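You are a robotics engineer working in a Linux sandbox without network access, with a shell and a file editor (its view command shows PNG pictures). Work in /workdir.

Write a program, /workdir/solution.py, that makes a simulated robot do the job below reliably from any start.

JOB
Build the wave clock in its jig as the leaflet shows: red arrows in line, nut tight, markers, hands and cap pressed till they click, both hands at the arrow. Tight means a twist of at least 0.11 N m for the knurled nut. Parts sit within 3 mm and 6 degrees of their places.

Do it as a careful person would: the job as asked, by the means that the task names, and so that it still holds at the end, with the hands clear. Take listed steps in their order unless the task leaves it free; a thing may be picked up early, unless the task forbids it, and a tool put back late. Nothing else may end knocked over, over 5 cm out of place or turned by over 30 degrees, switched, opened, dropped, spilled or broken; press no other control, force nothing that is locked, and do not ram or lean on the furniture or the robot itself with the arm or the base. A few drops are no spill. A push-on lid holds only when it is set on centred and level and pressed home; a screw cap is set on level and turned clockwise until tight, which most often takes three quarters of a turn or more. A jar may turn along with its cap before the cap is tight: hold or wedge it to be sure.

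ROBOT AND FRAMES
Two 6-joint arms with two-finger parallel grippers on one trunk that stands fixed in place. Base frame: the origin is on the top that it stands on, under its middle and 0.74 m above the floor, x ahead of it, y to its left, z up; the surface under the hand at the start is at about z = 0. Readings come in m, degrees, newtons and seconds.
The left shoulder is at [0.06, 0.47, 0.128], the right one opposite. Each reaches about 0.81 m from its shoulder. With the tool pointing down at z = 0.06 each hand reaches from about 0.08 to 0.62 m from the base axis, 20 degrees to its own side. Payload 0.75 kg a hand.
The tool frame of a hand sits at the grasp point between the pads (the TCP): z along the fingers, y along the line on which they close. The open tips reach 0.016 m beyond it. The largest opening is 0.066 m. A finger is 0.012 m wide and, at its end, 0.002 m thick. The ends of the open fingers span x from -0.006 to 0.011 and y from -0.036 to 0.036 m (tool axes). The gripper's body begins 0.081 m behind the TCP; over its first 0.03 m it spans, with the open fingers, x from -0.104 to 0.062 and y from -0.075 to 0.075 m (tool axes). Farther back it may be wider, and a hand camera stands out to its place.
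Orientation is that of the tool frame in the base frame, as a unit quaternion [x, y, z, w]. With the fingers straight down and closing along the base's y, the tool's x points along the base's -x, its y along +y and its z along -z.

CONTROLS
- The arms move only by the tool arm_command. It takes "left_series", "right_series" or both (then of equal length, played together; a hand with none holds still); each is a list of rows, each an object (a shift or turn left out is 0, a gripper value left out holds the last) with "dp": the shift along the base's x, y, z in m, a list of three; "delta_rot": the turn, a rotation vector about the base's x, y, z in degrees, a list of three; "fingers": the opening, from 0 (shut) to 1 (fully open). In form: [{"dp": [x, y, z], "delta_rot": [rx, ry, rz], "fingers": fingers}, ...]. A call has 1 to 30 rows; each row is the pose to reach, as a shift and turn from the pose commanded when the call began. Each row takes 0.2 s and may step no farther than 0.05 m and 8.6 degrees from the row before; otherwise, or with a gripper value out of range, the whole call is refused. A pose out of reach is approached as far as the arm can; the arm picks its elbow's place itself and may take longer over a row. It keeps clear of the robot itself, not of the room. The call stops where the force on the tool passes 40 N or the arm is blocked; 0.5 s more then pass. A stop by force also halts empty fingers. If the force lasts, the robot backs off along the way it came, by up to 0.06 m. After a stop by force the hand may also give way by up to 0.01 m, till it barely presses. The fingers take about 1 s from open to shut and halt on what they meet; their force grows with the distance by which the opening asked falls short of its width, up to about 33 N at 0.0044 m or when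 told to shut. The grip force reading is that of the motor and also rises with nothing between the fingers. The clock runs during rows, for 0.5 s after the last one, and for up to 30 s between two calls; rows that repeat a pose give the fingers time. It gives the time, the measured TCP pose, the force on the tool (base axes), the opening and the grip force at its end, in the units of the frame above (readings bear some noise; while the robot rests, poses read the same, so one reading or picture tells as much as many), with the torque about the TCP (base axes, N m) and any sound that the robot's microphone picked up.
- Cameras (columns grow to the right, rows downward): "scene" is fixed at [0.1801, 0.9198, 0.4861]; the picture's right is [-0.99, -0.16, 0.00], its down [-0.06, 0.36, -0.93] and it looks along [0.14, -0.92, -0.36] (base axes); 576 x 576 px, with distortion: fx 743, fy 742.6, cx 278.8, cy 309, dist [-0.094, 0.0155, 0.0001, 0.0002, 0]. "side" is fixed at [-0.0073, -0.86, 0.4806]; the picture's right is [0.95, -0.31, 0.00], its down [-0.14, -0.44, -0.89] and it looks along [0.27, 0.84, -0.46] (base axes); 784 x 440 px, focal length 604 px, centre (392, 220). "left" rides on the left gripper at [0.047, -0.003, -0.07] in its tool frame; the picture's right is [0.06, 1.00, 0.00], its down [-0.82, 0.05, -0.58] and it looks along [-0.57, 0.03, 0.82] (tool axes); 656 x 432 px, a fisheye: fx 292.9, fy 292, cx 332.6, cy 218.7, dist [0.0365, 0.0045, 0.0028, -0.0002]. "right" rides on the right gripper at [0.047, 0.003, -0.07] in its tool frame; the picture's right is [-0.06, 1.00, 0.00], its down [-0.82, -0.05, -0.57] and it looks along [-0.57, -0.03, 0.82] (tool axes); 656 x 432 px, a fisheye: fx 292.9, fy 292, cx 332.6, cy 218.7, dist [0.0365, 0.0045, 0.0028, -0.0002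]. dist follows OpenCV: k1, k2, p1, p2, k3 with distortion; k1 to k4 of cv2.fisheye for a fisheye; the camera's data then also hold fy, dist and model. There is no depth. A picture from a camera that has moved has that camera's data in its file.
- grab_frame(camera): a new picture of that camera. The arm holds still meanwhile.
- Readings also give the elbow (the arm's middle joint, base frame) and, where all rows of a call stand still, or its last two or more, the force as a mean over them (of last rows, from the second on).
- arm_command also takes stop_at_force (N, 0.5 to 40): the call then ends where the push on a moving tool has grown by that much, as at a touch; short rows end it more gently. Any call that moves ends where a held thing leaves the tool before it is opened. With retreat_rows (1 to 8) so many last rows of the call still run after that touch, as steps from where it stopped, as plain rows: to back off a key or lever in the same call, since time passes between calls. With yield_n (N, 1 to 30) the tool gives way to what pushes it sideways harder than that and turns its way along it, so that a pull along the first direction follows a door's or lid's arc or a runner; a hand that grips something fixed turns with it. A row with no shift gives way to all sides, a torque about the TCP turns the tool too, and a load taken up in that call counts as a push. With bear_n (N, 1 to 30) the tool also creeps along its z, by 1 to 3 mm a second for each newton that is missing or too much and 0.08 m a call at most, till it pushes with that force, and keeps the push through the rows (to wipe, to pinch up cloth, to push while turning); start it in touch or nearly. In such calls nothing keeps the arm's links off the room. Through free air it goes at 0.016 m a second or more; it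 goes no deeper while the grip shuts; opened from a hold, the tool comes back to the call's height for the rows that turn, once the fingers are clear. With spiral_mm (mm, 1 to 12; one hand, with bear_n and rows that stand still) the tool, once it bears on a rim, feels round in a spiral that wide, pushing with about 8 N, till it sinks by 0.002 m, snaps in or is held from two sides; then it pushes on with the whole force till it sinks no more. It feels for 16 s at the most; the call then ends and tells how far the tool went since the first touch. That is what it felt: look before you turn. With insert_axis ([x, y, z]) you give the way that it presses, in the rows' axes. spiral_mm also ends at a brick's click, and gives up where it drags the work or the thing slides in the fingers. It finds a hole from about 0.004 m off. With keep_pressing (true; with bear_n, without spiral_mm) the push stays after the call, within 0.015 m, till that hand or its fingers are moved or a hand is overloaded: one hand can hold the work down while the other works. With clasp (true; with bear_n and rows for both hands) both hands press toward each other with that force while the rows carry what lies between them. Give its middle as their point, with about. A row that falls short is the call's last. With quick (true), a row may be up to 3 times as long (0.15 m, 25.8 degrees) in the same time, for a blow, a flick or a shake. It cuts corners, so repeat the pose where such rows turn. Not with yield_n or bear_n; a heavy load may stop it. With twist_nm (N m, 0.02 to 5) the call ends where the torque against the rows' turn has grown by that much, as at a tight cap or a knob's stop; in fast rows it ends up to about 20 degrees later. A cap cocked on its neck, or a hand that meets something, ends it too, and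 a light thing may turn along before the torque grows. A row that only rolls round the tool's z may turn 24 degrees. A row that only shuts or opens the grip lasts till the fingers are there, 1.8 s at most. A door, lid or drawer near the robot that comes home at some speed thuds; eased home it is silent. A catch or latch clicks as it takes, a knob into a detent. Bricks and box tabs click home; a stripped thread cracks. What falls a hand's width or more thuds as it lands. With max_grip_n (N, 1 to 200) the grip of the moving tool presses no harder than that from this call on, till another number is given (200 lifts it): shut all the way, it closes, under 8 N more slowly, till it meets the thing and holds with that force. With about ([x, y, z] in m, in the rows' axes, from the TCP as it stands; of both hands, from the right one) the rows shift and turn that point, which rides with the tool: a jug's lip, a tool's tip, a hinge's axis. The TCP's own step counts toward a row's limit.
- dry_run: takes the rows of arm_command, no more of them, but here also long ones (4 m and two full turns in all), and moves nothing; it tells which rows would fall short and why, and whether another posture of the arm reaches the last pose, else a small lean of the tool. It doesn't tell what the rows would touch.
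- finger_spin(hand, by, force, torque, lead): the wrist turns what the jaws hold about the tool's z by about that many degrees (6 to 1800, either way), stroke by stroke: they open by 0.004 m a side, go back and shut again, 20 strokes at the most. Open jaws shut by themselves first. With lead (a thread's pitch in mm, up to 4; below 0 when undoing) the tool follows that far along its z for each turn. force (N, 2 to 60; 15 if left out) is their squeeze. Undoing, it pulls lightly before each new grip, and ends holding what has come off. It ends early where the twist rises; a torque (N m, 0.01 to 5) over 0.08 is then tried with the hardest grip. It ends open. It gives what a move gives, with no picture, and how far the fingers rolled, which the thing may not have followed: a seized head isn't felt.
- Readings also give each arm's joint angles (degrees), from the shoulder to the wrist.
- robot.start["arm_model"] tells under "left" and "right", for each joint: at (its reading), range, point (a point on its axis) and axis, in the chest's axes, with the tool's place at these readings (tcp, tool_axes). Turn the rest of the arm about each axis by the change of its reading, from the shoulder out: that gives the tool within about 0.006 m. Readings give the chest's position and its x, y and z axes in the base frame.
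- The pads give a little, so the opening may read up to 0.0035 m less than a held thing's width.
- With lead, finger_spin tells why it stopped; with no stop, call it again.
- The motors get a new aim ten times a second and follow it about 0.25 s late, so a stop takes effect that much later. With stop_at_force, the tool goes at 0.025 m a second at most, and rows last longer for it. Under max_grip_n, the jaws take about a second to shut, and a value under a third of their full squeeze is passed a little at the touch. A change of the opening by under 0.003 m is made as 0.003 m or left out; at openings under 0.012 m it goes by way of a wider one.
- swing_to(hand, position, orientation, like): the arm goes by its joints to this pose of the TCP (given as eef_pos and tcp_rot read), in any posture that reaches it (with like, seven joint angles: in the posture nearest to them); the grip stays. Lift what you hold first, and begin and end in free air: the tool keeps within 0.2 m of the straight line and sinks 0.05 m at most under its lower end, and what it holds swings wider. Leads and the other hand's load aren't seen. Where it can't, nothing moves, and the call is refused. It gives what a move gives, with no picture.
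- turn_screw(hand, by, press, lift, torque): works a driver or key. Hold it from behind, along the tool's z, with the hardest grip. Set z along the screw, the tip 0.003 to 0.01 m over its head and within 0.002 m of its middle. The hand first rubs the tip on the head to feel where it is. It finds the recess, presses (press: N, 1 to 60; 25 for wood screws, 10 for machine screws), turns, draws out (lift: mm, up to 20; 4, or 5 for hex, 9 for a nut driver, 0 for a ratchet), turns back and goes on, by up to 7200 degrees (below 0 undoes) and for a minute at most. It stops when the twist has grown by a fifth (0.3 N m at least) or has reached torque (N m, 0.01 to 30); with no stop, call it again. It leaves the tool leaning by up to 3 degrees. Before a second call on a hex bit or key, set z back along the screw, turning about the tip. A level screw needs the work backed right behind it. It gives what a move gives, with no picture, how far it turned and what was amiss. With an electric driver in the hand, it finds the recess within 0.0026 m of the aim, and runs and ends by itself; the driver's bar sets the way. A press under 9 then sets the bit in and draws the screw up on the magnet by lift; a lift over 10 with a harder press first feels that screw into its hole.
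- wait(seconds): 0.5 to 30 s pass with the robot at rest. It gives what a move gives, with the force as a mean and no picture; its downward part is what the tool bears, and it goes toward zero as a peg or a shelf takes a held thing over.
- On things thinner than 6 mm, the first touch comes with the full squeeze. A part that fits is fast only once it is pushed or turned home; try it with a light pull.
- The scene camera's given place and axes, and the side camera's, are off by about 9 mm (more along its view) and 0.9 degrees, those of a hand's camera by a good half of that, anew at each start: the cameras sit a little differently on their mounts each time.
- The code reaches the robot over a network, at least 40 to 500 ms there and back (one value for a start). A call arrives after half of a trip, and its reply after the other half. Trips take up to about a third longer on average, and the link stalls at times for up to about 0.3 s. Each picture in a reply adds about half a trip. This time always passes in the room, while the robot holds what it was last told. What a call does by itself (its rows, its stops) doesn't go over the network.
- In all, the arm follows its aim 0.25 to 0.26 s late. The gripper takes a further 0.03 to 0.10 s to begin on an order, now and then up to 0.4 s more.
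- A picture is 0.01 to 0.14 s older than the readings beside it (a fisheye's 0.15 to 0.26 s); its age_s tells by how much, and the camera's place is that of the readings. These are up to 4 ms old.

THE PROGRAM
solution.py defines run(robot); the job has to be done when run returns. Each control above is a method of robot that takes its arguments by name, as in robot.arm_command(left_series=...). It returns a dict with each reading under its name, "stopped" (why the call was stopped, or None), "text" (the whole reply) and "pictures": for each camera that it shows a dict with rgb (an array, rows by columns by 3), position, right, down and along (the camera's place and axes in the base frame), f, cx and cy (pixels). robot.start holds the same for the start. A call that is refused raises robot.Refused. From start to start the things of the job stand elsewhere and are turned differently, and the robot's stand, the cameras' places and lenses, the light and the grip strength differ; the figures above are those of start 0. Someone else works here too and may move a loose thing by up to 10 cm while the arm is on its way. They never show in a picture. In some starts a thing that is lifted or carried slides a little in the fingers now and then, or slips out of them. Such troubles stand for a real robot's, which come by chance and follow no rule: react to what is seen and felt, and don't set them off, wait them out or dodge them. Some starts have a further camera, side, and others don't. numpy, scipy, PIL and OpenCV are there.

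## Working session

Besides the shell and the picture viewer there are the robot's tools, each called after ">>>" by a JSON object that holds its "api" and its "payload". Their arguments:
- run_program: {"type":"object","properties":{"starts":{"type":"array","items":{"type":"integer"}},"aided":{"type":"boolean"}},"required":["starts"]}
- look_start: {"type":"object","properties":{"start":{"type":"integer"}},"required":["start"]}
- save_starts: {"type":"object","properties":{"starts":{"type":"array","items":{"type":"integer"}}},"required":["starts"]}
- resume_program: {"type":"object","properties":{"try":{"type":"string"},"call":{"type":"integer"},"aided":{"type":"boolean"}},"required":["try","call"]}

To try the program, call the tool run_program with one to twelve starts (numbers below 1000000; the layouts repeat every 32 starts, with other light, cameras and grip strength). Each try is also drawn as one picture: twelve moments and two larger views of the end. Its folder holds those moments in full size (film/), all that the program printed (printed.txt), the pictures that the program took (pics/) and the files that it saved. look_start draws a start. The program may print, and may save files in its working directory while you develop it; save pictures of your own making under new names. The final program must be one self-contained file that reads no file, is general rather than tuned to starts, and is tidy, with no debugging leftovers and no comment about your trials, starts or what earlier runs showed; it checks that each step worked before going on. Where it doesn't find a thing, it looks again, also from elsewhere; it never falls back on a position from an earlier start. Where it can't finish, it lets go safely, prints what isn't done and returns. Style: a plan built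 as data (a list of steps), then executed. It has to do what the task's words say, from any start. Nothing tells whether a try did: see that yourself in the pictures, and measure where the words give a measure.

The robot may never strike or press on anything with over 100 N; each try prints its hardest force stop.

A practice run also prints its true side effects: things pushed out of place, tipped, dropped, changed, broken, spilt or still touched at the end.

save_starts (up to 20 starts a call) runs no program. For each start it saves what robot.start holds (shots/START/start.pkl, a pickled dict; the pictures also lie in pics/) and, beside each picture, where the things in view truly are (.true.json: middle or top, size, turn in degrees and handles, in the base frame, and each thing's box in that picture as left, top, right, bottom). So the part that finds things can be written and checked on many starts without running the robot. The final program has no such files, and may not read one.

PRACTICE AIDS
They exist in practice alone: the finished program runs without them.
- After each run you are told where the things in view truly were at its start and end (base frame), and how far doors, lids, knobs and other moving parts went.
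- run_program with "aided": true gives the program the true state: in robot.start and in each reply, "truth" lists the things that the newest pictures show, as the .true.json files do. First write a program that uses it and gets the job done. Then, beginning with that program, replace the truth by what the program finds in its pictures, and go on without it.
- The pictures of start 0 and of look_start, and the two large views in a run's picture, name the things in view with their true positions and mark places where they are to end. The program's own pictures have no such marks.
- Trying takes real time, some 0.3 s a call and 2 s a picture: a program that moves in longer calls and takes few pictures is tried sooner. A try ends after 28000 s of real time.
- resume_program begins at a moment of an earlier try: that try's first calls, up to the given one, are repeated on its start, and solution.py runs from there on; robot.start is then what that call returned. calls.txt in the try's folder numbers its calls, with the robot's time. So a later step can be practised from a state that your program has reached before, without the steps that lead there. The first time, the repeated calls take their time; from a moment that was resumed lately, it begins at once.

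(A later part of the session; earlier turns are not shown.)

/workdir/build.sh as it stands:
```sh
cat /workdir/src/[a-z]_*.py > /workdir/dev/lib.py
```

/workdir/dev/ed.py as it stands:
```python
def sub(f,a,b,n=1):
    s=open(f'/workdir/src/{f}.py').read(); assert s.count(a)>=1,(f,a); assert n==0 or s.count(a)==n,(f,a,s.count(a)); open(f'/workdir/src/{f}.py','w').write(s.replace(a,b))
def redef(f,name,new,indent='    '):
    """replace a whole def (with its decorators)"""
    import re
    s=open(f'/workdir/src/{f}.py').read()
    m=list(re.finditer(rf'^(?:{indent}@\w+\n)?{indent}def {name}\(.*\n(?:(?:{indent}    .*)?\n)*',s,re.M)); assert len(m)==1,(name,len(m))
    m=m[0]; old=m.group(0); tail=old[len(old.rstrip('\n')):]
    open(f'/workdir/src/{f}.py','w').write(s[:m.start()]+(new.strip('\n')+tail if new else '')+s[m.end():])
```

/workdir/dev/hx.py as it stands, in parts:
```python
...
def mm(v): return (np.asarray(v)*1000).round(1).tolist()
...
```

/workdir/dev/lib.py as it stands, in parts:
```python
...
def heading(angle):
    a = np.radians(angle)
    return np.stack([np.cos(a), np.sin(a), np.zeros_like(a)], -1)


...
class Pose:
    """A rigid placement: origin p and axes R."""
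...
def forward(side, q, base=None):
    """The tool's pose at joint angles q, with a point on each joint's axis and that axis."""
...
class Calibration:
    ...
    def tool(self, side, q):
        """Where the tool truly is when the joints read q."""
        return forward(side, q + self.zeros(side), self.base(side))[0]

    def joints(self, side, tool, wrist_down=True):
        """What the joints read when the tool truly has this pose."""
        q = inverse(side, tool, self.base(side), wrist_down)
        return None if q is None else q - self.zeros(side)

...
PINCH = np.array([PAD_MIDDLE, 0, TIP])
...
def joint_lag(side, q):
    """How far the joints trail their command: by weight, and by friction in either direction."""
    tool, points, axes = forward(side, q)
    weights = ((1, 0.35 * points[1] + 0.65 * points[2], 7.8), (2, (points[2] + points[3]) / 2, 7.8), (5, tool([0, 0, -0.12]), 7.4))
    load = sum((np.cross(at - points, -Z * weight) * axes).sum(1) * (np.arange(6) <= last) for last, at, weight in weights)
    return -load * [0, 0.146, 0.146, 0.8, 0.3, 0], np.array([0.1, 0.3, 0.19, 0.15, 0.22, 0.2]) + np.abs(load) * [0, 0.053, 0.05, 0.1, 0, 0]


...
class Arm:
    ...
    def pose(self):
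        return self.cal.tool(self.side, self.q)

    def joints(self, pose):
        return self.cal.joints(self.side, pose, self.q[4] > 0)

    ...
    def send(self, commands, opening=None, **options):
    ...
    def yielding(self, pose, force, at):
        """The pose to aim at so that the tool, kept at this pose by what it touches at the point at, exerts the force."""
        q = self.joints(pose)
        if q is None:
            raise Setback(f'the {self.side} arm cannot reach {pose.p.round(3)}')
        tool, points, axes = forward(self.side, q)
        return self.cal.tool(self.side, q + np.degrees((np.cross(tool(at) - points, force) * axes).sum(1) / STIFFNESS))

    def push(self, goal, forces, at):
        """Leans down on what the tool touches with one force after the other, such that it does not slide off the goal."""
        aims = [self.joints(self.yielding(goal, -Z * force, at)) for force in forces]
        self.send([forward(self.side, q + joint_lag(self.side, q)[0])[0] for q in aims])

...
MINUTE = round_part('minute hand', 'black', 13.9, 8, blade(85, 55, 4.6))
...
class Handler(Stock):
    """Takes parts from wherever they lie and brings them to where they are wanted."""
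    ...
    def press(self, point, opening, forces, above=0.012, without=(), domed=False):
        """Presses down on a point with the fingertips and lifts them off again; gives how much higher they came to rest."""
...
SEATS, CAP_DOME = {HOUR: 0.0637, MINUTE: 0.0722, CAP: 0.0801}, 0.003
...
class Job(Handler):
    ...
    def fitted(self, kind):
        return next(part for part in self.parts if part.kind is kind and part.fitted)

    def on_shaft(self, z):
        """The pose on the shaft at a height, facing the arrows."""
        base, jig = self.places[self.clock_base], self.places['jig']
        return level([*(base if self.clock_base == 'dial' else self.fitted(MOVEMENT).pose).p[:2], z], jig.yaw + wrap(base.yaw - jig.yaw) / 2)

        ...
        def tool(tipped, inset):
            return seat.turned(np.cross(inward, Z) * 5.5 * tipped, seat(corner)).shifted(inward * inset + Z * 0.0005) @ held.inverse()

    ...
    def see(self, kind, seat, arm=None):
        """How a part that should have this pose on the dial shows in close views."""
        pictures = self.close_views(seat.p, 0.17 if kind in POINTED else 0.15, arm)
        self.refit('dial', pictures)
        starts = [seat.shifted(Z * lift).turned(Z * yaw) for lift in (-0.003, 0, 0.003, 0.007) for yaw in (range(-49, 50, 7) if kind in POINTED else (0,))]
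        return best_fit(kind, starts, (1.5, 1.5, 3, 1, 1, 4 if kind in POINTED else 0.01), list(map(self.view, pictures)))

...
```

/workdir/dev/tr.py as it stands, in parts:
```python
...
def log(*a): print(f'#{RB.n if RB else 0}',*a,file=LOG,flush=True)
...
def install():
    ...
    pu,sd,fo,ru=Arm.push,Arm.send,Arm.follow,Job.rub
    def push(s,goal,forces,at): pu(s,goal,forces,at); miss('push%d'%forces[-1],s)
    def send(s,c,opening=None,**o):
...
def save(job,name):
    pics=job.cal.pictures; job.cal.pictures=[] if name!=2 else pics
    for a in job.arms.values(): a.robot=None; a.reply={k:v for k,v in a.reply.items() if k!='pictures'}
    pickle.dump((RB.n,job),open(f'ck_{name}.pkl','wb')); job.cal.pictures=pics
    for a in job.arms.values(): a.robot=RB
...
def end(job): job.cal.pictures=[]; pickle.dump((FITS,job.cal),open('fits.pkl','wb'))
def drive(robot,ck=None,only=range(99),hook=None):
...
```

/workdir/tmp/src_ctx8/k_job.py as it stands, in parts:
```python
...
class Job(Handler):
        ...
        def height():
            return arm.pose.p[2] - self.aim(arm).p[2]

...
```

```bash
cd /workdir; cat > solution.py <<'E'
import sys; sys.path.insert(0,'/workdir/dev')
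import tr
from lib import *
def hook(job):
    part=job.fitted(MINUTE); seat=job.on_shaft(SEATS[MINUTE])
    for arm in (job.left,job.right): job.see(MINUTE,seat,arm)
    job.press(part.pose(Z*MINUTE.height),0.006,(12,20,26,31))
    for arm in (job.right,job.left): job.see(MINUTE,seat,arm)
def run(robot):
    import lib
    lib.ATTEMPTS=1
    tr.drive(robot,'/workdir/runs/056_start311/ck_26.pkl',only=range(27,28),hook=hook)
E
```

```text
(no output)
```

>>> {"api": "resume_program", "payload": {"try": "056_start311", "call": 813}}

```text
start 311: the program ran to its end; ended at 2236 s after 74 calls; force stops 1, the hardest at 40 N; side effects: none; picture: runs/058_start311/film.png
truly, at the start (base frame, m): clock movement middle [0.111, -0.291, 0.027], turned -138.0 degrees; poured clock dial middle [0.309, 0.303, 0.043], turned -113.0 degrees; rubber washer middle [0.409, -0.142, 0.018], turned -90.0 degrees; brass washer middle [0.409, -0.202, 0.017], turned -90.0 degrees; knurled nut middle [0.409, -0.262, 0.019], turned -90.0 degrees; large hour marker middle [0.198, -0.069, 0.008], turned 51.0 degrees; large hour marker middle [0.144, -0.134, 0.008], turned -27.0 degrees; large hour marker middle [0.098, -0.086, 0.008], turned 129.0 degrees; large hour marker middle [0.271, -0.332, 0.008], turned -61.0 degrees; small hour marker middle [0.292, -0.13, 0.014], turned -90.0 degrees; small hour marker middle [0.292, -0.17, 0.014], turned -90.0 degrees; small hour marker middle [0.292, -0.21, 0.014], turned -90.0 degrees; small hour marker middle [0.224, -0.227, 0.008], turned 86.0 degrees; small hour marker middle [0.427, 0.023, 0.014], turned -88.0 degrees; small hour marker middle [0.267, -0.06, 0.008], turned 169.0 degrees; small hour marker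 middle [0.332, -0.21, 0.014], turned -90.0 degrees
truly, at the end (base frame, m): clock movement middle [0.36, 0.05, 0.057], turned -90.0 degrees; poured clock dial middle [0.349, 0.049, 0.052], turned -90.0 degrees; brass washer middle [0.349, 0.05, 0.056], turned -51.0 degrees; knurled nut middle [0.349, 0.05, 0.059], turned -61.0 degrees; large hour marker middle [0.445, 0.05, 0.057], turned 80.0 degrees; large hour marker middle [0.35, -0.047, 0.057], turned -42.0 degrees; large hour marker middle [0.253, 0.049, 0.057], turned 162.0 degrees; large hour marker middle [0.349, 0.145, 0.057], turned 16.0 degrees; small hour marker middle [0.398, -0.033, 0.057], turned -90.0 degrees; small hour marker middle [0.266, 0.001, 0.057], turned -60.0 degrees; small hour marker middle [0.266, 0.097, 0.057], turned -28.0 degrees; small hour marker middle [0.432, 0.098, 0.057], turned 147.0 degrees; small hour marker middle [0.302, -0.034, 0.057], turned -163.0 degrees; small hour marker middle [0.433, 0.002, 0.057], turned 154.0 degrees; small hour marker middle [0.301, 0.132, 0.057], turned -15.0 degrees; small hour marker middle [0.397, 0.133, 0.057], turned -31.0 degrees
#885 Setback: the red cap is not seen to sit right on its spindle.
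gave up at 27 red cap clicked on
```

```bash
cd /workdir; cut -c1-200 runs/058_start311/log.txt
```

```text
#818   fit refit dial_shape d [0.1, 0.8, 0.2] [-0.1 -0.  -0.1] sup 0.75/212 -> [349.2, 47.8, 55.2] yaw-0.1 tilt0.1
#818   see minute hand d [0.4, 0.1, -0.4] [349.4, 47.0, 71.8] yaw0.4 tilt0.8 sup 0.63/191 dial [349.2, 47.8, 55.0] yaw-0.1 tilt0.0 jig yaw -0.0 cpu1.7
#823   fit refit dial_shape d [-0.0, -1.1, 0.1] [-0. -0.  0.] sup 0.81/228 -> [349.1, 46.7, 55.1] yaw-0.1 tilt0.0
#823   see minute hand d [0.3, 0.3, 0.1] [349.4, 47.2, 72.3] yaw-0.4 tilt0.9 sup 0.61/170 dial [349.1, 46.7, 55.0] yaw-0.1 tilt0.0 jig yaw -0.0 cpu1.7
#828     push12 at [352.0, 48.5, 82.5] F [ 3.5  7.9 14.9]
#829     push20 at [352.0, 48.5, 82.3] F [ 4.2  9.6 21.5]
#830     push26 at [351.8, 48.5, 82.0] F [ 4.9  7.8 25.8]
#831     push31 at [352.1, 48.5, 82.1] F [ 6.2 12.5 33.4]
#832     push0 at [352.2, 48.4, 82.9] F [0.  2.  1.5]
#833   press height -0.3 cpu0.3
#837   fit refit dial_shape d [0.1, 0.0, 0.2] [ 0. -0.  0.] sup 0.82/231 -> [349.2, 46.7, 55.2] yaw-0.1 tilt0.0
#837   see minute hand d [0.4, 0.5, -0.0] [349.4, 47.4, 72.2] yaw-0.3 tilt1.1 sup 0.63/178 dial [349.2, 46.7, 55.0] yaw-0.1 tilt0.0 jig yaw -0.0 cpu1.6
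#842   fit refit dial_shape d [0.0, 1.2, 0.2] [-0. -0. -0.] sup 0.78/219 -> [349.2, 47.9, 55.2] yaw-0.1 tilt0.0
#842   see minute hand d [0.3, 0.6, 0.2] [349.3, 47.5, 72.4] yaw0.4 tilt0.8 sup 0.61/185 dial [349.2, 47.9, 55.0] yaw-0.1 tilt0.0 jig yaw -0.0 cpu1.7
#842 STEP 27 red cap clicked on
#847   examine red cap 0.97 [550.6, -325.0, 0.1] yaw0.0 tilt0.0 d [0.0, -0.0, 0.1]
#847   plan_move red cap [550.6, -325.0, 0.1] yaw0.0 tilt0.0 right gripyaw  lean 15/15 depth 1.5 to dial [349.2, 47.9, 80.1] yaw60.0 tilt0.0 q [16. 29. 91.  3. 43.  1.] [60. 40. 55.  3. 68.  1.] cpu1.
#849   fit take red cap d [0.1, 0.1, 0.0] [ 0.  0. -0.] sup 0.93/51 -> [550.7, -324.9, 0.1] yaw-0.0 tilt0.0
#854   take w 0.0108 cpu0.1
#856   fit measure_load red cap d [0.2, -0.0, -0.2] [ 0.   0.3 -0. ] sup 1.00/25 -> [0.2, -0.0, -0.2]
#856   fit refit dial_shape d [-0.2, -1.1, 0.2] [-0. -0.  0.] sup 0.75/77 -> [349.0, 46.8, 55.2] yaw-0.0 tilt0.0
#859     peck [0.1, -0.3, 2.2] [ 0.4 -0.1 -0.1] F [-1.7 -3.3 -3.5] w 0.0108
#860     push12 [-0.1, 0.1, 1.4] [ 0.2 -0.1  0. ] F [-0.5  1.1  7. ] w 0.0108
#861     push20 [-0.3, -0.3, -0.2] [ 0.1 -0.1  0.1] F [ 6.3 11.6 19.4] w 0.0108
#862     push3 [-0.1, -0.4, 1.3] [ 0.1 -0.1 -0. ] F [2.5 5.9 2.6] w 0.0108
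#863   fit measure_load red cap d [-0.0, 0.0, 1.8] [-0.  -0.1 -0. ] sup 1.00/24 -> [-0.0, 0.0, 1.8]
#863   let_go [348.9, 46.5, 83.2] yaw60.0 tilt0.3 miss [-0.1, -0.4, 3.1]
#870   fit refit dial_shape d [0.3, -0.1, 0.2] [ 0. -0.  0.] sup 0.81/218 -> [349.3, 46.7, 55.2] yaw-0.0 tilt0.0
#870   see red cap d [0.5, 0.6, 1.3] [349.5, 47.4, 81.4] yaw-0.0 tilt0.1 sup 0.96/82 dial [349.3, 46.7, 55.0] yaw-0.0 tilt0.0 jig yaw -0.0 cpu0.4
#875     push12 at [348.7, 45.3, 92.7] F [-2.4 -2.4 10.1]
#876     push20 at [348.9, 44.6, 91.9] F [ 0.4  0.6 19.3]
#877     push26 at [348.9, 44.5, 91.7] F [ 3.6  6.  28.1]
#878     push31 at [348.1, 44.0, 91.6] F [-0.2  0.4 27.1]
#879   NOTE right stopped in row 6 (right hand): the force on the tool passed its limit at 40 N (the readings are from after the stop); the commanded pose is now the measured one ['stopped in row 6 (r
#879     push35 at [350.5, 43.6, 93.3] F [1.6 2.6 1.8]
#880     push0 at [350.0, 45.0, 93.0] F [3.  4.1 6.7]
#881   press height 2.1 cpu0.2
#885   fit refit dial_shape d [-0.1, 0.3, 0.3] [-0.  0. -0.] sup 0.81/219 -> [349.1, 47.0, 55.3] yaw-0.0 tilt0.0
#885   see red cap d [0.0, 0.7, 1.8] [349.3, 47.5, 81.9] yaw-0.0 tilt0.1 sup 0.98/85 dial [349.1, 47.0, 55.0] yaw-0.0 tilt0.0 jig yaw -0.0 cpu0.5
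#885 PRINT Setback: the red cap is not seen to sit right on its spindle.
```

```bash
cd /workdir; cat > solution.py <<'E'
import sys; sys.path.insert(0,'/workdir/dev')
import tr, lib
from lib import *
def bear(self, arm, tool, at, forces, lowest):
    clicks=sum(self.clicks)
    if arm.load:
        arm.push(tool, 12*np.array([0.5, 0.7, 0.85, 1, 1, 1]), at); return
    arm.push(tool, 12*np.array([0.5, 0.7, 0.85, 1, 1, 1]), at)
    for n in (24,27,30):
        arm.send([arm.command]*15, bear_n=n)
        tr.log('   text',arm.reply['text'][:300].replace('\n',' | '))
        if sum(self.clicks)>clicks: return
        if arm.cut_short: break
    for f in (36,40,45,50,56,62):
        here=Pose([*tool.p[:2],tool.p[2]],tool.R)
        arm.push(here,(5,10,20,20,20),at)
        arm.push(here,(f,f,f),at)
        if sum(self.clicks)>clicks: return
def run(robot):
    lib.ATTEMPTS=1
    Handler.bear=bear
    tr.drive(robot,'/workdir/runs/056_start311/ck_26.pkl',only=range(27,28))
E
```

```text
(no output)
```

>>> {"api": "resume_program", "payload": {"try": "056_start311", "call": 813}}

```text
start 311: the program ran to its end; ended at 2159 s after 49 calls; force stops 0; side effects: none; picture: runs/059_start311/film.png
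truly, at the start (base frame, m): clock movement middle [0.111, -0.291, 0.027], turned -138.0 degrees; poured clock dial middle [0.309, 0.303, 0.043], turned -113.0 degrees; rubber washer middle [0.409, -0.142, 0.018], turned -90.0 degrees; brass washer middle [0.409, -0.202, 0.017], turned -90.0 degrees; knurled nut middle [0.409, -0.262, 0.019], turned -90.0 degrees; large hour marker middle [0.198, -0.069, 0.008], turned 51.0 degrees; large hour marker middle [0.144, -0.134, 0.008], turned -27.0 degrees; large hour marker middle [0.098, -0.086, 0.008], turned 129.0 degrees; large hour marker middle [0.271, -0.332, 0.008], turned -61.0 degrees; small hour marker middle [0.292, -0.13, 0.014], turned -90.0 degrees; small hour marker middle [0.292, -0.17, 0.014], turned -90.0 degrees; small hour marker middle [0.292, -0.21, 0.014], turned -90.0 degrees; small hour marker middle [0.224, -0.227, 0.008], turned 86.0 degrees; small hour marker middle [0.427, 0.023, 0.014], turned -88.0 degrees; small hour marker middle [0.267, -0.06, 0.008], turned 169.0 degrees; small hour marker middle [0.332, -0.21, 0.014], turned -90.0 degrees
truly, at the end (base frame, m): poured clock dial middle [0.35, 0.049, 0.052], turned -90.0 degrees; brass washer middle [0.35, 0.049, 0.056], turned -51.0 degrees; knurled nut middle [0.35, 0.05, 0.059], turned -61.0 degrees; large hour marker middle [0.446, 0.05, 0.057], turned 80.0 degrees; large hour marker middle [0.351, -0.047, 0.057], turned -42.0 degrees; large hour marker middle [0.254, 0.049, 0.057], turned 162.0 degrees; large hour marker middle [0.35, 0.145, 0.057], turned 16.0 degrees; small hour marker middle [0.399, -0.033, 0.057], turned -90.0 degrees; small hour marker middle [0.267, 0.001, 0.057], turned -60.0 degrees; small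 hour marker middle [0.267, 0.097, 0.057], turned -28.0 degrees; small hour marker middle [0.433, 0.098, 0.057], turned 147.0 degrees; small hour marker middle [0.303, -0.034, 0.057], turned -163.0 degrees; small hour marker middle [0.434, 0.002, 0.057], turned 154.0 degrees; small hour marker middle [0.302, 0.132, 0.057], turned -15.0 degrees; small hour marker middle [0.398, 0.133, 0.057], turned -31.0 degrees; short hour hand middle [0.375, 0.049, 0.067], turned -90.0 degrees
all done, call 860
```

```bash
cd /workdir; cut -c1-330 runs/059_start311/log.txt
```

```text
#813 STEP 27 red cap clicked on
#817   examine red cap 0.98 [550.5, -325.0, 0.1] yaw0.0 tilt0.0 d [-0.1, -0.1, 0.1]
#817   plan_move red cap [550.5, -325.0, 0.1] yaw0.0 tilt0.0 right gripyaw  lean 15/15 depth 1.5 to dial [349.0, 46.9, 80.1] yaw60.0 tilt0.0 q [16. 29. 91.  3. 43.  1.] [60. 40. 55.  3. 68.  1.] cpu1.2
#819   fit take red cap d [0.1, 0.2, -0.0] [ 0. -0. -0.] sup 0.96/52 -> [550.6, -324.8, 0.1] yaw-0.0 tilt0.0
#824   take w 0.0108 cpu0.1
#826   fit measure_load red cap d [0.3, 0.0, 0.1] [-0.   0.5  0. ] sup 1.00/25 -> [0.3, 0.0, 0.1]
#826   fit refit dial_shape d [0.3, -0.3, 0.2] [-0.  0. -0.] sup 0.76/77 -> [349.3, 46.6, 55.2] yaw-0.1 tilt0.0
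#833     peck [0.1, -1.5, 4.9] [ 0.1 -0.2 -0.1] F [-5.  -8.3 -0.9] w 0.0108
#839     peck [-0.2, 0.3, 1.7] [-0.  -0.  -0.1] F [1.8 4.5 3.2] w 0.0108
#840     push12 [-0.3, 0.4, 1.4] [-0.  -0.1 -0. ] F [ 1.8  2.5 12.6] w 0.0108
#841     push3 [-0.4, 0.4, 1.9] [-0.1 -0.  -0. ] F [-3.6 -5.7 -1.5] w 0.0108
#842   fit measure_load red cap d [-0.0, 0.0, -0.1] [-0.  0. -0.] sup 1.00/25 -> [-0.0, 0.0, -0.1]
#842   let_go [348.9, 47.0, 81.8] yaw59.9 tilt0.1 miss [-0.4, 0.4, 1.7]
#849   fit refit dial_shape d [-0.1, 0.2, 0.3] [-0.1 -0.  -0. ] sup 0.77/208 -> [349.1, 46.8, 55.3] yaw-0.1 tilt0.1
#849   see red cap d [-0.4, -0.1, 1.9] [348.9, 46.6, 82.0] yaw-0.0 tilt0.2 sup 0.97/83 dial [349.1, 46.8, 55.0] yaw-0.1 tilt0.0 jig yaw -0.0 cpu0.4
#853     push12 at [348.2, 47.1, 93.0] F [ 0.6  4.2 12.3]
#854   NOTE right None ['heard: snap'] at [347.8, 49.1, 107.0] w 0.0
#854     spiral at [349.1, 50.4, 91.2] F [-11.6 -17.8  25.7]
#854    text clock: 2138.4 | left_eef_pos: [0.2652, 0.4466, 0.2205] | left_tcp_rot: [0.024, 1.0, -0.005, -0.014] | left_contact_force: [-0.8, 0.6, -0.2] | left_mean force: [0.14, -0.02, -0.01] | left_ft_torque: [0.0, 0.03, 0.01] | left_grip_width: 0.0244 | left_grip_force: 0.1 | left_joint angles: [5.8, -27.9, 0.0, 118.1, 0.7, 
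#855     push0 at [349.0, 50.4, 91.2] F [ -9.9 -17.   22.3]
#856   press height -0.0 cpu0.2
#860   fit refit dial_shape d [1.0, -0.0, 0.2] [-0.  -0.   0.1] sup 0.80/216 -> [350.1, 46.8, 55.2] yaw0.0 tilt0.0
#860   see red cap d [1.1, 0.2, 0.4] [350.2, 47.0, 80.5] yaw-0.0 tilt0.1 sup 0.94/88 dial [350.1, 46.8, 55.0] yaw0.0 tilt0.0 jig yaw -0.0 cpu0.5
#860 DONE 27 clock 2151.9
```

```bash
cd /workdir; cat > solution.py <<'E'
import sys; sys.path.insert(0,'/workdir/dev')
import tr, lib
from lib import *
def lean(arm, tool, forces, at):
    aims = [arm.joints(arm.yielding(tool, force, at)) for force in forces]
    arm.send([forward(arm.side, q + joint_lag(arm.side, q)[0])[0] for q in aims])
    tr.log('    lean',forces[-1].round(1),'at',tr.mm(arm.pose(PINCH)),'F',arm.force)
def bear(self, arm, tool, at, forces, lowest):
    clicks=sum(self.clicks)
    if arm.load:
        arm.push(tool, 12*np.array([0.5, 0.7, 0.85, 1, 1, 1]), at); return
    for f in (12,20,26,31):
        arm.push(tool, f*np.array([0.5, 0.7, 0.85, 1, 1, 1]), at)
        if sum(self.clicks)>clicks: return
    arm.push(tool, [31]*30, at)
    if sum(self.clicks)>clicks: return
    for f,side in ((24,3),(24,6),(28,3),(28,6),(28,9)):
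        lean(arm,tool,[-Z*f+side*heading(a)*min(1,(720-a)/90) for a in np.arange(30,721,30.)],at)
        if sum(self.clicks)>clicks: return
    for n in (24,27,30):
        arm.send([arm.command]*15, bear_n=n)
        if sum(self.clicks)>clicks: return
def run(robot):
    lib.ATTEMPTS=1
    Handler.bear=bear
    tr.drive(robot,'/workdir/runs/056_start311/ck_26.pkl',only=range(27,28))
E
```

```text
(no output)
```

>>> {"api": "resume_program", "payload": {"try": "056_start311", "call": 813}}

```text
start 311: the program ran to its end; ended at 2164 s after 48 calls; force stops 0; side effects: none; picture: runs/060_start311/film.png
truly, at the start (base frame, m): clock movement middle [0.111, -0.291, 0.027], turned -138.0 degrees; poured clock dial middle [0.309, 0.303, 0.043], turned -113.0 degrees; rubber washer middle [0.409, -0.142, 0.018], turned -90.0 degrees; brass washer middle [0.409, -0.202, 0.017], turned -90.0 degrees; knurled nut middle [0.409, -0.262, 0.019], turned -90.0 degrees; large hour marker middle [0.198, -0.069, 0.008], turned 51.0 degrees; large hour marker middle [0.144, -0.134, 0.008], turned -27.0 degrees; large hour marker middle [0.098, -0.086, 0.008], turned 129.0 degrees; large hour marker middle [0.271, -0.332, 0.008], turned -61.0 degrees; small hour marker middle [0.292, -0.13, 0.014], turned -90.0 degrees; small hour marker middle [0.292, -0.17, 0.014], turned -90.0 degrees; small hour marker middle [0.292, -0.21, 0.014], turned -90.0 degrees; small hour marker middle [0.224, -0.227, 0.008], turned 86.0 degrees; small hour marker middle [0.427, 0.023, 0.014], turned -88.0 degrees; small hour marker middle [0.267, -0.06, 0.008], turned 169.0 degrees; small hour marker middle [0.332, -0.21, 0.014], turned -90.0 degrees
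truly, at the end (base frame, m): poured clock dial middle [0.349, 0.049, 0.052], turned -90.0 degrees; brass washer middle [0.349, 0.049, 0.056], turned -51.0 degrees; knurled nut middle [0.349, 0.05, 0.059], turned -61.0 degrees; large hour marker middle [0.445, 0.05, 0.057], turned 80.0 degrees; large hour marker middle [0.35, -0.047, 0.057], turned -42.0 degrees; large hour marker middle [0.253, 0.049, 0.057], turned 162.0 degrees; large hour marker middle [0.349, 0.145, 0.057], turned 16.0 degrees; small hour marker middle [0.398, -0.033, 0.057], turned -90.0 degrees; small hour marker middle [0.266, 0.001, 0.057], turned -60.0 degrees; small hour marker middle [0.266, 0.097, 0.057], turned -28.0 degrees; small hour marker middle [0.432, 0.098, 0.057], turned 147.0 degrees; small hour marker middle [0.302, -0.034, 0.057], turned -163.0 degrees; small hour marker middle [0.433, 0.002, 0.057], turned 154.0 degrees; small hour marker middle [0.301, 0.132, 0.057], turned -15.0 degrees; small hour marker middle [0.397, 0.133, 0.057], turned -31.0 degrees; short hour hand middle [0.374, 0.049, 0.067], turned -90.0 degrees
all done, call 859
```

```bash
cd /workdir; cut -c1-230 runs/060_start311/log.txt | tail -n +8
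```

```text
#833     peck [-0.3, -0.5, 2.5] [ 0.2 -0.2  0. ] F [-3.1 -5.6 -3.3] w 0.0108
#834     push12 [-0.1, -0.1, 1.4] [ 0.2 -0.2 -0. ] F [ 5.9 11.9 13.4] w 0.0108
#835     push3 [-0.2, -0.2, 1.9] [ 0.1  0.  -0.1] F [-5.3 -8.1 -3.3] w 0.0108
#836   fit measure_load red cap d [-0.1, 0.0, 0.0] [-0.  -0.1  0. ] sup 1.00/27 -> [-0.1, 0.0, 0.0]
#836   let_go [349.0, 46.7, 82.0] yaw60.0 tilt0.2 miss [-0.2, -0.3, 1.9]
#843   fit refit dial_shape d [-0.2, -0.2, 0.2] [-0. -0.  0.] sup 0.80/217 -> [349.0, 46.8, 55.2] yaw0.0 tilt0.0
#843   see red cap d [-0.3, -0.1, 1.6] [348.9, 46.9, 81.7] yaw-0.0 tilt0.1 sup 0.95/82 dial [349.0, 46.8, 55.0] yaw0.0 tilt0.0 jig yaw -0.0 cpu0.4
#848     push12 at [349.6, 46.3, 92.9] F [ 2.7  5.4 15.6]
#849     push20 at [349.2, 45.6, 92.5] F [-0.5 -0.6 18.3]
#850     push26 at [349.1, 45.5, 92.4] F [ 0.8  1.9 23.7]
#851     push31 at [349.0, 45.6, 92.3] F [ 7.9 14.6 35.2]
#852     push31 at [348.9, 45.2, 92.2] F [ 7.8 12.6 33.8]
#853   NOTE right None ['heard: snap'] at [347.1, 41.1, 106.2] w 0.0
#853     lean [  0.  -0. -24.] at [348.3, 42.0, 90.3] F [ 1.4  4.1 26.5]
#854     push0 at [348.2, 42.0, 90.8] F [ 5.2 11.   3.2]
#855   press height -0.9 cpu0.3
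#859   fit refit dial_shape d [0.3, 0.1, 0.2] [ 0. -0. -0.] sup 0.76/205 -> [349.2, 46.9, 55.2] yaw0.0 tilt0.0
#859   see red cap d [0.5, 0.4, 0.1] [349.4, 47.2, 80.2] yaw-0.0 tilt0.1 sup 0.94/79 dial [349.2, 46.9, 55.0] yaw0.0 tilt0.0 jig yaw -0.0 cpu0.4
#859 DONE 27 clock 2156.8
```

```bash
cd /workdir; cp -r src tmp/src_ctx16a; grep -n "PRESSES\|\.bear(\|\.press(\|\.push(" src/*.py; cat dev/ed.py; grep -n "def heading" -A4 src/a_geometry.py
```

```text
src/j_handling.py:360:            arm.push(tool, force * np.array([0.5, 0.7, 0.85, 1, 1, 1]), at)
src/j_handling.py:375:        self.bear(arm, tool, at, forces, tool.p[2] - 0.004)
src/j_handling.py:377:        arm.push(here, (4, 0), at)
src/k_job.py:11:PRESSES = (12, 20, 26, 31, 35, 39, 43)
src/k_job.py:99:        if self.press(washer.pose(Z * kind.height), 0.013, [8], 0.014, [self.fitted(MOVEMENT)]) > 0.004:
src/k_job.py:383:            self.bear(arm, Pose([*arm.pose.p[:2], tool.p[2]], tool.R), load.held.p, PRESSES, tool.p[2] + 0.0002)
src/k_job.py:384:            arm.push(Pose(arm.pose.p, tool.R), (8, 5, 3, 3), load.held.p)
src/k_job.py:400:        height = self.press(part.pose(Z * (kind.height + CAP_DOME * (kind is CAP))), 0.006 * (kind in HANDS), PRESSES, domed=kind is CAP)
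def sub(f,a,b,n=1):
    s=open(f'/workdir/src/{f}.py').read(); assert s.count(a)>=1,(f,a); assert n==0 or s.count(a)==n,(f,a,s.count(a)); open(f'/workdir/src/{f}.py','w').write(s.replace(a,b))
def redef(f,name,new,indent='    '):
    """replace a whole def (with its decorators)"""
    import re
    s=open(f'/workdir/src/{f}.py').read()
    m=list(re.finditer(rf'^(?:{indent}@\w+\n)?{indent}def {name}\(.*\n(?:(?:{indent}    .*)?\n)*',s,re.M)); assert len(m)==1,(name,len(m))
    m=m[0]; old=m.group(0); tail=old[len(old.rstrip('\n')):]
    open(f'/workdir/src/{f}.py','w').write(s[:m.start()]+(new.strip('\n')+tail if new else '')+s[m.end():])
52:def heading(angle):
53-    a = np.radians(angle)
54-    return np.stack([np.cos(a), np.sin(a), np.zeros_like(a)], -1)
55-
56-
```

```bash
cd /workdir; diff tmp/solution_ctx15a.py dev/lib.py
```

```text
1822,1823c1822,1823
<     def tips_on(self, point, opening, without=()):
<         """The arm and the tool pose with which the fingertips best rest on a point from above."""
---
>     def tips_on(self, point, opening, without, domed):
>         """The arm and the tool pose with which the fingertips best rest on a point from above. On a dome they rest with their middle."""
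1827c1827
<             tool = Pose(point - R @ [0.0086 if pitch else 0.0036, 0, TIP], R)
---
>             tool = Pose(point - R @ [0.0086 if pitch and not domed else 0.0036, 0, TIP], R)
1835c1835
<         """Pushes down with one force after the other, until something snaps home or the tool has sunk to the lowest height."""
---
>         """Pushes down with one force after the other, until something snaps home, the tool has sunk to the lowest height or the arm can do no more."""
1839c1839
<             if sum(self.clicks) > clicks or arm.cut_short or arm.pose.p[2] < lowest:
---
>             if sum(self.clicks) > clicks or arm.cut_short or arm.pose.p[2] < lowest or norm(arm.force) > 36:
1842c1842
<     def press(self, point, opening, forces, above=0.012, without=()):
---
>     def press(self, point, opening, forces, above=0.012, without=(), domed=False):
1844c1844
<         arm, tool = self.tips_on(point, opening, without)
---
>         arm, tool = self.tips_on(point, opening, without, domed)
1870c1870
< PRESSES = (12, 20, 26, 31)
---
> PRESSES = (12, 20, 26, 31, 35, 39, 43)
2254,2255c2254,2264
<     def press_home(self):
<         """Presses on the push-fit parts with the fingertips, the latest first, until there has been a click for each.
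---
>     def press_part(self, part, wanted):
>         """Presses on a push-fit part with the fingertips. If clicks are still missing and it is not at its proper height, it counts as loose again."""
>         kind = part.kind
>         if not kind.peg:
>             self.sight_on_shaft(kind, ENTRIES[kind])
>         height = self.press(part.pose(Z * (kind.height + CAP_DOME * (kind is CAP))), 0.006 * (kind in HANDS), PRESSES, domed=kind is CAP)
>         if sum(self.clicks) < wanted and not kind.peg:
>             self.sight_on_shaft(kind, 0.0011)
>         elif sum(self.clicks) < wanted and abs(height) > 0.0015:
>             part.pose, part.fitted = part.pose.shifted(Z * max(height, 0)), False
>             raise Setback(f'the {kind.name} has not clicked home')
2257,2258c2266,2267
<         A part that neither clicks nor is felt at its proper height counts as loose again.
<         """
---
>     def press_home(self):
>         """Presses on the push-fit parts, the latest first, until there has been a click for each."""
2262,2267c2271
<                 if not part.kind.peg:
<                     self.sight_on_shaft(part.kind, ENTRIES[part.kind])
<                 height = self.press(part.pose(Z * (part.kind.height + CAP_DOME * (part.kind is CAP))), 0.006 * (part.kind in HANDS), PRESSES)
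<                 if sum(self.clicks) < len(parts) and abs(height) > 0.0015:
<                     part.pose, part.fitted = part.pose.shifted(Z * max(height, 0)), False
<                     raise Setback(f'the {part.kind.name} has not clicked home')
---
>                 self.press_part(part, len(parts))
2269c2273
<             print('All parts are felt to be home, though one was not heard to click.')
---
>             print('All parts are found to be home, though one was not heard to click.')
2294c2298
<             raise Setback(f'the {kind.name} is not seen on its spindle, pointing right')
---
>             raise Setback(f'the {kind.name} is not seen to sit right on its spindle')
```

```bash
cd /workdir/dev; python3 - <<'E'
from ed import *
redef('e_arm','push','''
    def push(self, goal, forces, at, sway=0):
        """Leans down on what the tool touches with one force after the other, such that it does not slide off the goal. With sway, it then rocks round once."""
        pushes = [-Z * force for force in forces]
        if sway:
            pushes += [*(pushes[-1] + sway * heading(np.arange(0, 361, 30.0))), pushes[-1]]
        aims = [self.joints(self.yielding(goal, push, at)) for push in pushes]
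        self.send([forward(self.side, q + joint_lag(self.side, q)[0])[0] for q in aims])
''')
redef('j_handling','bear','''
    def bear(self, arm, tool, at, presses, lowest):
        """Pushes down with one force and sway after the other, until something snaps home or the tool has sunk to the lowest height."""
        clicks = sum(self.clicks)
        for force, sway in presses:
            arm.push(tool, force * np.array([0.5, 0.7, 0.85, 1, 1, 1]), at, sway)
            if sum(self.clicks) > clicks or arm.cut_short or arm.pose.p[2] < lowest:
                return
''')
sub('j_handling','def press(self, point, opening, forces, above','def press(self, point, opening, presses, above')
sub('j_handling','self.bear(arm, tool, at, forces, tool.p[2] - 0.004)','self.bear(arm, tool, at, presses, tool.p[2] - 0.004)')
sub('k_job','PRESSES = (12, 20, 26, 31, 35, 39, 43)\n','''# Forces down and sideways: straight pushes on a part in the grip, and those with the fingertips, which rock a stiff part in the end.
PUSHES = ((12, 0), (20, 0), (26, 0))
PRESSES = (*PUSHES, (24, 3), (28, 3), (28, 6), (31, 3))
''')
sub('k_job','0.013, [8], 0.014','0.013, [(8, 0)], 0.014')
sub('k_job','load.held.p, PRESSES, tool.p[2] + 0.0002)','load.held.p, PUSHES, tool.p[2] + 0.0002)')
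E
sed -i "s/def push(s,goal,forces,at): pu(s,goal,forces,at); miss('push%d'%forces\[-1\],s)/def push(s,goal,forces,at,sway=0): pu(s,goal,forces,at,sway); miss('push%d'%forces[-1]+('s%d'%sway if sway else ''),s)/" tr.py; grep -n "def push" tr.py; cd ..; sh build.sh; cat > solution.py <<'E'
import sys; sys.path.insert(0,'/workdir/dev')
import tr
def run(robot):
    tr.drive(robot,'/workdir/runs/056_start311/ck_26.pkl',only=range(27,28))
E
```

```text
70:    def push(s,goal,forces,at,sway=0): pu(s,goal,forces,at,sway); miss('push%d'%forces[-1]+('s%d'%sway if sway else ''),s)
```

>>> {"api": "resume_program", "payload": {"try": "056_start311", "call": 813}}

```text
start 311: the program ran to its end; ended at 2159 s after 49 calls; force stops 0; side effects: none; picture: runs/061_start311/film.png
truly, at the start (base frame, m): clock movement middle [0.111, -0.291, 0.027], turned -138.0 degrees; poured clock dial middle [0.309, 0.303, 0.043], turned -113.0 degrees; rubber washer middle [0.409, -0.142, 0.018], turned -90.0 degrees; brass washer middle [0.409, -0.202, 0.017], turned -90.0 degrees; knurled nut middle [0.409, -0.262, 0.019], turned -90.0 degrees; large hour marker middle [0.198, -0.069, 0.008], turned 51.0 degrees; large hour marker middle [0.144, -0.134, 0.008], turned -27.0 degrees; large hour marker middle [0.098, -0.086, 0.008], turned 129.0 degrees; large hour marker middle [0.271, -0.332, 0.008], turned -61.0 degrees; small hour marker middle [0.292, -0.13, 0.014], turned -90.0 degrees; small hour marker middle [0.292, -0.17, 0.014], turned -90.0 degrees; small hour marker middle [0.292, -0.21, 0.014], turned -90.0 degrees; small hour marker middle [0.224, -0.227, 0.008], turned 86.0 degrees; small hour marker middle [0.427, 0.023, 0.014],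 turned -88.0 degrees; small hour marker middle [0.267, -0.06, 0.008], turned 169.0 degrees; small hour marker middle [0.332, -0.21, 0.014], turned -90.0 degrees
truly, at the end (base frame, m): poured clock dial middle [0.35, 0.05, 0.052], turned -90.0 degrees; brass washer middle [0.35, 0.05, 0.056], turned -51.0 degrees; knurled nut middle [0.35, 0.05, 0.059], turned -61.0 degrees; large hour marker middle [0.446, 0.05, 0.057], turned 80.0 degrees; large hour marker middle [0.35, -0.046, 0.057], turned -42.0 degrees; large hour marker middle [0.254, 0.049, 0.057], turned 162.0 degrees; large hour marker middle [0.349, 0.146, 0.057], turned 16.0 degrees; small hour marker middle [0.398, -0.033, 0.057], turned -90.0 degrees; small hour marker middle [0.267, 0.001, 0.057], turned -60.0 degrees; small hour marker middle [0.266, 0.097, 0.057], turned -28.0 degrees; small hour marker middle [0.433, 0.098, 0.057], turned 147.0 degrees; small hour marker middle [0.302, -0.034, 0.057], turned -163.0 degrees; small hour marker middle [0.433, 0.002, 0.057], turned 154.0 degrees; small hour marker middle [0.301, 0.132, 0.057], turned -15.0 degrees; small hour marker middle [0.397, 0.133, 0.057], turned -31.0 degrees; short hour hand middle [0.374, 0.05, 0.067], turned -90.0 degrees
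all done, call 860
```

```bash
cd /workdir; cut -c1-170 runs/061_start311/log.txt | tail -n +8
```

```text
#835     peck [-0.5, -0.0, 2.4] [0.2 0.  0.2] F [-3.8 -5.2 -3.6] w 0.0108
#836     push12 [-0.4, 0.0, 1.3] [ 0.3 -0.2  0.2] F [ 0.7  3.1 10.6] w 0.0108
#837     push20 [-0.5, 0.1, 0.9] [ 0.2 -0.2  0.2] F [ 2.7  5.5 17.5] w 0.0108
#838     push26 [-1.0, -0.8, -2.2] [-0.3  0.1  0.3] F [ 0.6  4.  23.3] w 0.0108
#839     push3 [-0.8, -0.9, -1.8] [-0.1  0.1  0.1] F [-0.4  1.5  4.8] w 0.0108
#840   fit measure_load red cap d [0.3, -0.0, 4.4] [0.  0.5 0. ] sup 0.96/23 -> [0.3, -0.0, 4.4]
#840   let_go [348.6, 46.1, 82.7] yaw60.1 tilt0.6 miss [-0.6, -0.5, 2.7]
#847   fit refit dial_shape d [0.5, 0.2, 0.2] [0. 0. 0.] sup 0.79/214 -> [349.8, 47.0, 55.2] yaw-0.0 tilt0.0
#847   see red cap d [0.5, 0.0, 1.9] [349.7, 46.8, 82.0] yaw-0.0 tilt0.1 sup 0.95/82 dial [349.8, 47.0, 55.0] yaw-0.0 tilt0.0 jig yaw -0.0 cpu0.4
#851     push12 at [349.2, 46.8, 92.9] F [ 0.8  3.5 13.1]
#852     push20 at [348.8, 46.0, 92.2] F [ 0.6  0.5 18.7]
#853     push26 at [348.8, 46.0, 92.1] F [ 4.6  9.6 28.6]
#854   NOTE right None ['heard: snap'] at [346.5, 43.2, 106.7] w 0.0
#854     push24s3 at [347.6, 44.2, 90.9] F [ 3.4  7.5 29. ]
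#855     push0 at [348.3, 45.0, 91.8] F [4.2 9.4 3.5]
#856   press height -0.3 cpu0.2
#860   fit refit dial_shape d [-0.2, -0.1, 0.2] [-0.  0.  0.] sup 0.81/219 -> [349.6, 46.8, 55.2] yaw-0.0 tilt0.0
#860   see red cap d [-0.1, -0.1, 0.5] [349.7, 46.9, 80.6] yaw-0.0 tilt0.1 sup 0.94/80 dial [349.6, 46.8, 55.0] yaw-0.0 tilt0.0 jig yaw -0.0 cpu0.4
#860 DONE 27 clock 2152.3
```

```bash
cd /workdir; grep -n "40 N" -B14 -A22 runs/056_start302/log.txt | cut -c1-260; sed -n 178,200p runs/056_start302/calls.txt | cut -c1-200; ls runs/056_start302/pics | sed -n 60,100p | tr '\n' ' '
```

```text
42-#143   fit refit jig_shape d [0.2, -0.1, -0.1] [-0.   0.  -0.9] sup 0.37/43 -> [352.6, 51.3, -0.2] yaw-9.6 tilt0.0
43-#150   let_go [353.7, 53.6, 55.0] yaw60.5 tilt0.9 miss [1.3, 2.5, 3.0]
44-#153 DONE 5 clock 388.7
45-#153 STEP 6 rubber washer down
46-#159     push8 at [354.4, 55.5, 51.7] F [3.5 7.3 8.8]
47-#160     push0 at [354.7, 55.0, 51.9] F [-0.3 -1.  -0.8]
48-#161   press height 1.0 cpu0.2
49-#161 DONE 6 clock 402.5
50-#161 STEP 7 room for the dial
51-#166   examine small marker 0.77 [240.5, -34.6, 5.7] yaw-0.0 tilt0.0 d [0.1, -0.3, -0.1]
52-#166   examine small marker 0.61 [305.5, 69.6, 11.8] yaw-0.0 tilt0.0 d [0.2, -0.9, -0.0]
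53-#171   examine small marker 0.67 [305.4, 71.0, 11.8] yaw0.0 tilt0.0 d [-0.1, 1.3, -0.0]
54-#171   plan_move small marker [305.4, 71.0, 11.8] yaw0.0 tilt0.0 left gripyaw  lean 25/25 depth 2.5 to rack [255.8, -129.6, 13.5] yaw-74.6 tilt0.0 q [ 69.  25.  99. -30.  51.  86.] [72. 45. 61.  2. 48. -5.] cpu4.2
55-#174   fit take small marker d [0.3, -2.7, 0.0] [-0. -0. -0.] sup 0.05/4 -> [305.7, 68.2, 11.8] yaw0.0 tilt0.0
56:#179   NOTE left stopped in row 4 (left hand): the force on the tool passed its limit at 40 N (the readings are from after the stop); the commanded pose is now the measured one ['stopped in row 4 (left hand): the force on the tool passed its limit at 40 N (
57:#179 PRINT Setback: the left arm was stopped: stopped in row 4 (left hand): the force on the tool passed its limit at 40 N (the readings are from after the stop); the commanded pose is now the measured one.
58-#179 RECOVER
59-#187   examine small marker 0.76 [240.3, -34.4, 5.9] yaw-0.0 tilt0.0 d [-0.2, 0.2, 0.2]
60-#187   examine small marker 0.59 [305.4, 69.8, 11.8] yaw-0.0 tilt0.0 d [-0.0, -1.2, -0.0]
61-#192   examine small marker 0.64 [305.6, 70.8, 11.7] yaw0.0 tilt0.1 d [0.2, 1.1, -0.1]
62-#192   plan_move small marker [305.6, 70.8, 11.7] yaw0.0 tilt0.1 left gripyaw  lean 20/20 depth 1.5 to rack [255.8, -129.6, 13.5] yaw-74.6 tilt0.0 q [ 66.  25.  97. -22.  52.  79.] [72. 49. 53.  2. 58. -4.] cpu3.5
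63-#194   fit take small marker d [-0.3, -1.0, 0.0] [ 0.  0. -0.] sup 0.10/7 -> [305.3, 69.9, 11.7] yaw0.0 tilt0.1
64-#199   take w 0.0114 cpu0.2
65-#201   fit measure_load small marker d [-0.1, 0.0, -2.7] [ 0.  -0.9  0. ] sup 0.86/32 -> [-0.1, 0.0, -2.7]
66-#201   fit refit board_shape d [0.6, 0.7, 0.2] [-0.  -0.  -0.1] sup 0.63/22 -> [296.9, -188.6, 0.2] yaw-89.7 tilt0.0
67-#203   let_go [256.4, -131.0, 12.3] yaw-74.4 tilt0.3 miss [0.5, -1.3, -1.2]
68-#206 DONE 7 clock 529.8
69-#206 STEP 8 dial on the posts, arrows in line
70-#210   fit refit dial_shape d [-0.1, -0.2, 0.1] [-0.  0.  0.] sup 0.91/312 -> [348.8, 347.4, 46.1] yaw-38.4 tilt0.0
71-#210   plan_dial_move turn 0 dial [348.8, 347.4, 46.0] yaw-38.4 tilt0.0 q [-25.  32. 115.  51. 101. -66.] [ 45.  20. 147. 158.  71. -87.] cpu5.3
72-#212   fit pinch_dial dial_shape d [-0.2, 0.3, 0.1] [-0.3  0.  -0.2] sup 0.62/128 -> [348.6, 347.7, 46.1] yaw-38.5 tilt0.3
73-#221   fit sight_dial dial_shape d [0.7, -4.0, -1.5] [0.7 0.5 0.1] sup 0.88/164 -> [353.3, 46.2, 113.1] yaw-0.7 tilt7.4
74-#221   fit sight_dial dial_shape d [0.0, -0.0, 0.0] [0. 0. 0.] sup 0.88/164 -> [353.3, 46.2, 113.1] yaw-0.7 tilt7.4
75-#223   fit sight_dial dial_shape d [0.0, 0.1, -0.2] [ 0.  0. -0.] sup 0.91/178 -> [353.4, 49.4, 100.5] yaw-1.3 tilt6.0
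76-#223   fit sight_dial dial_shape d [-0.0, 0.0, -0.0] [-0. -0. -0.] sup 0.91/178 -> [353.4, 49.4, 100.5] yaw-1.3 tilt6.0
77-#225   fit sight_dial dial_shape d [0.2, 0.2, 0.3] [0.1 0.  0. ] sup 0.89/180 -> [352.7, 50.0, 98.1] yaw-1.2 tilt6.4
78-#225   fit sight_dial dial_shape d [0.0, -0.0, 0.0] [0. 0. 0.] sup 0.89/180 -> [352.7, 50.0, 98.1] yaw-1.2 tilt6.4
79-#227   fit sight_dial dial_shape d [-0.2, 0.1, -0.2] [ 0.  -0.1  0. ] sup 0.93/193 -> [351.4, 50.9, 71.6] yaw-1.3 tilt6.5
178 452.4 s arm_command
179 454.0 s arm_command
180 456.3 s arm_command
181 458.8 s arm_command
182 463.2 s arm_command
183 468.5 s arm_command
184 468.7 s grab_frame
185 475.6 s arm_command
186 476.7 s arm_command
187 476.8 s grab_frame
188 482.3 s arm_command
189 486.8 s arm_command
190 487.0 s grab_frame
191 492.6 s arm_command
192 492.8 s grab_frame
193 503.5 s arm_command
194 503.7 s grab_frame
195 505.3 s arm_command
196 507.8 s arm_command
197 509.3 s arm_command
198 511.4 s arm_command
199 513.7 s arm_command
200 520.0 s arm_command
077_right.png 079_right.json 079_right.png 083_right.json 083_right.png 085_right.json 085_right.png 088_right.json 088_right.png 090_right.json 090_right.png 093_right.json 093_right.png 095_right.json 095_right.png 098_right.json 098_right.png 1000_right.json 1000_right.png 1008_right.json 1008_right.png 100_right.json 100_right.png 1016_right.json 1016_right.png 1018_right.json 1018_right.png 1020_right.json 1020_right.png 1029_right.json 1029_right.png 1037_right.json 1037_right.png 1039_right.json 1039_right.png 103_right.json 103_right.png 1042_left.json 1042_left.png 1054_left.json 1054_left.png 
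```

```bash
cd /workdir; rm -f tmp/m.png; python3 - <<'E'
from PIL import Image
import glob
fs=[glob.glob(f'runs/056_start302/pics/{n:03d}_*.png')[0] for n in (169,171,174,194)] if all(glob.glob(f'runs/056_start302/pics/{n:03d}_*.png') for n in (169,171,174,194)) else None
print(fs, sorted(glob.glob('runs/056_start302/pics/1[67][0-9]_*.png')))
if not fs:
    fs=sorted(glob.glob('runs/056_start302/pics/1[67][0-9]_*.png'))[-3:]+glob.glob('runs/056_start302/pics/194_*.png')
m=Image.new('RGB',(1312,864))
for k,f in enumerate(fs): m.paste(Image.open(f),(656*(k%2),432*(k//2)))
m.save('tmp/m.png')
E
grep -n "^17[5-9]\|^#17[5-9]" runs/056_start302/replies.txt | cut -c1-900; head -c 600 runs/056_start302/replies.txt
```

```text
None ['runs/056_start302/pics/162_right.png', 'runs/056_start302/pics/165_right.png', 'runs/056_start302/pics/167_right.png', 'runs/056_start302/pics/169_right.png', 'runs/056_start302/pics/171_right.png', 'runs/056_start302/pics/177_right.png']
2543:#175 arm_command {} [4]
2564:#176 arm_command {} [8]
2585:#177 arm_command {} [4]
2606:#178 arm_command {} [4]
2627:#179 arm_command {} [4]
#1 arm_command {} [8]
clock: 2.2
left_eef_pos: [0.3206, 0.4473, 0.2193]
left_tcp_rot: [-0.001, 0.992, 0.0, -0.128]
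left_contact_force: [3.1, -0.3, 0.5]
left_ft_torque: [0.04, -0.18, 0.01]
left_grip_width: 0.066
left_grip_force: 0.0
left_joint angles: [4.1, -8.8, 0.0, 102.8, 1.1, 100.7, 4.2]
left_elbow: [0.073, 0.469, 0.4341]
right_eef_pos: [0.3664, -0.4539, 0.2547]
right_tcp_rot: [0.0, 1.0, 0.0, -0.006]
right_contact_force: [-0.4, -0.1, -0.9]
right_ft_torque: [-0.09, 0.02, -0.02]
right_grip_width: 0.066
right_grip_force: 0.0
right_joint angles: [3.0, -9.3, 0.0, 95.4, 0.0, 94.7, 2.9]
right_elbo
```

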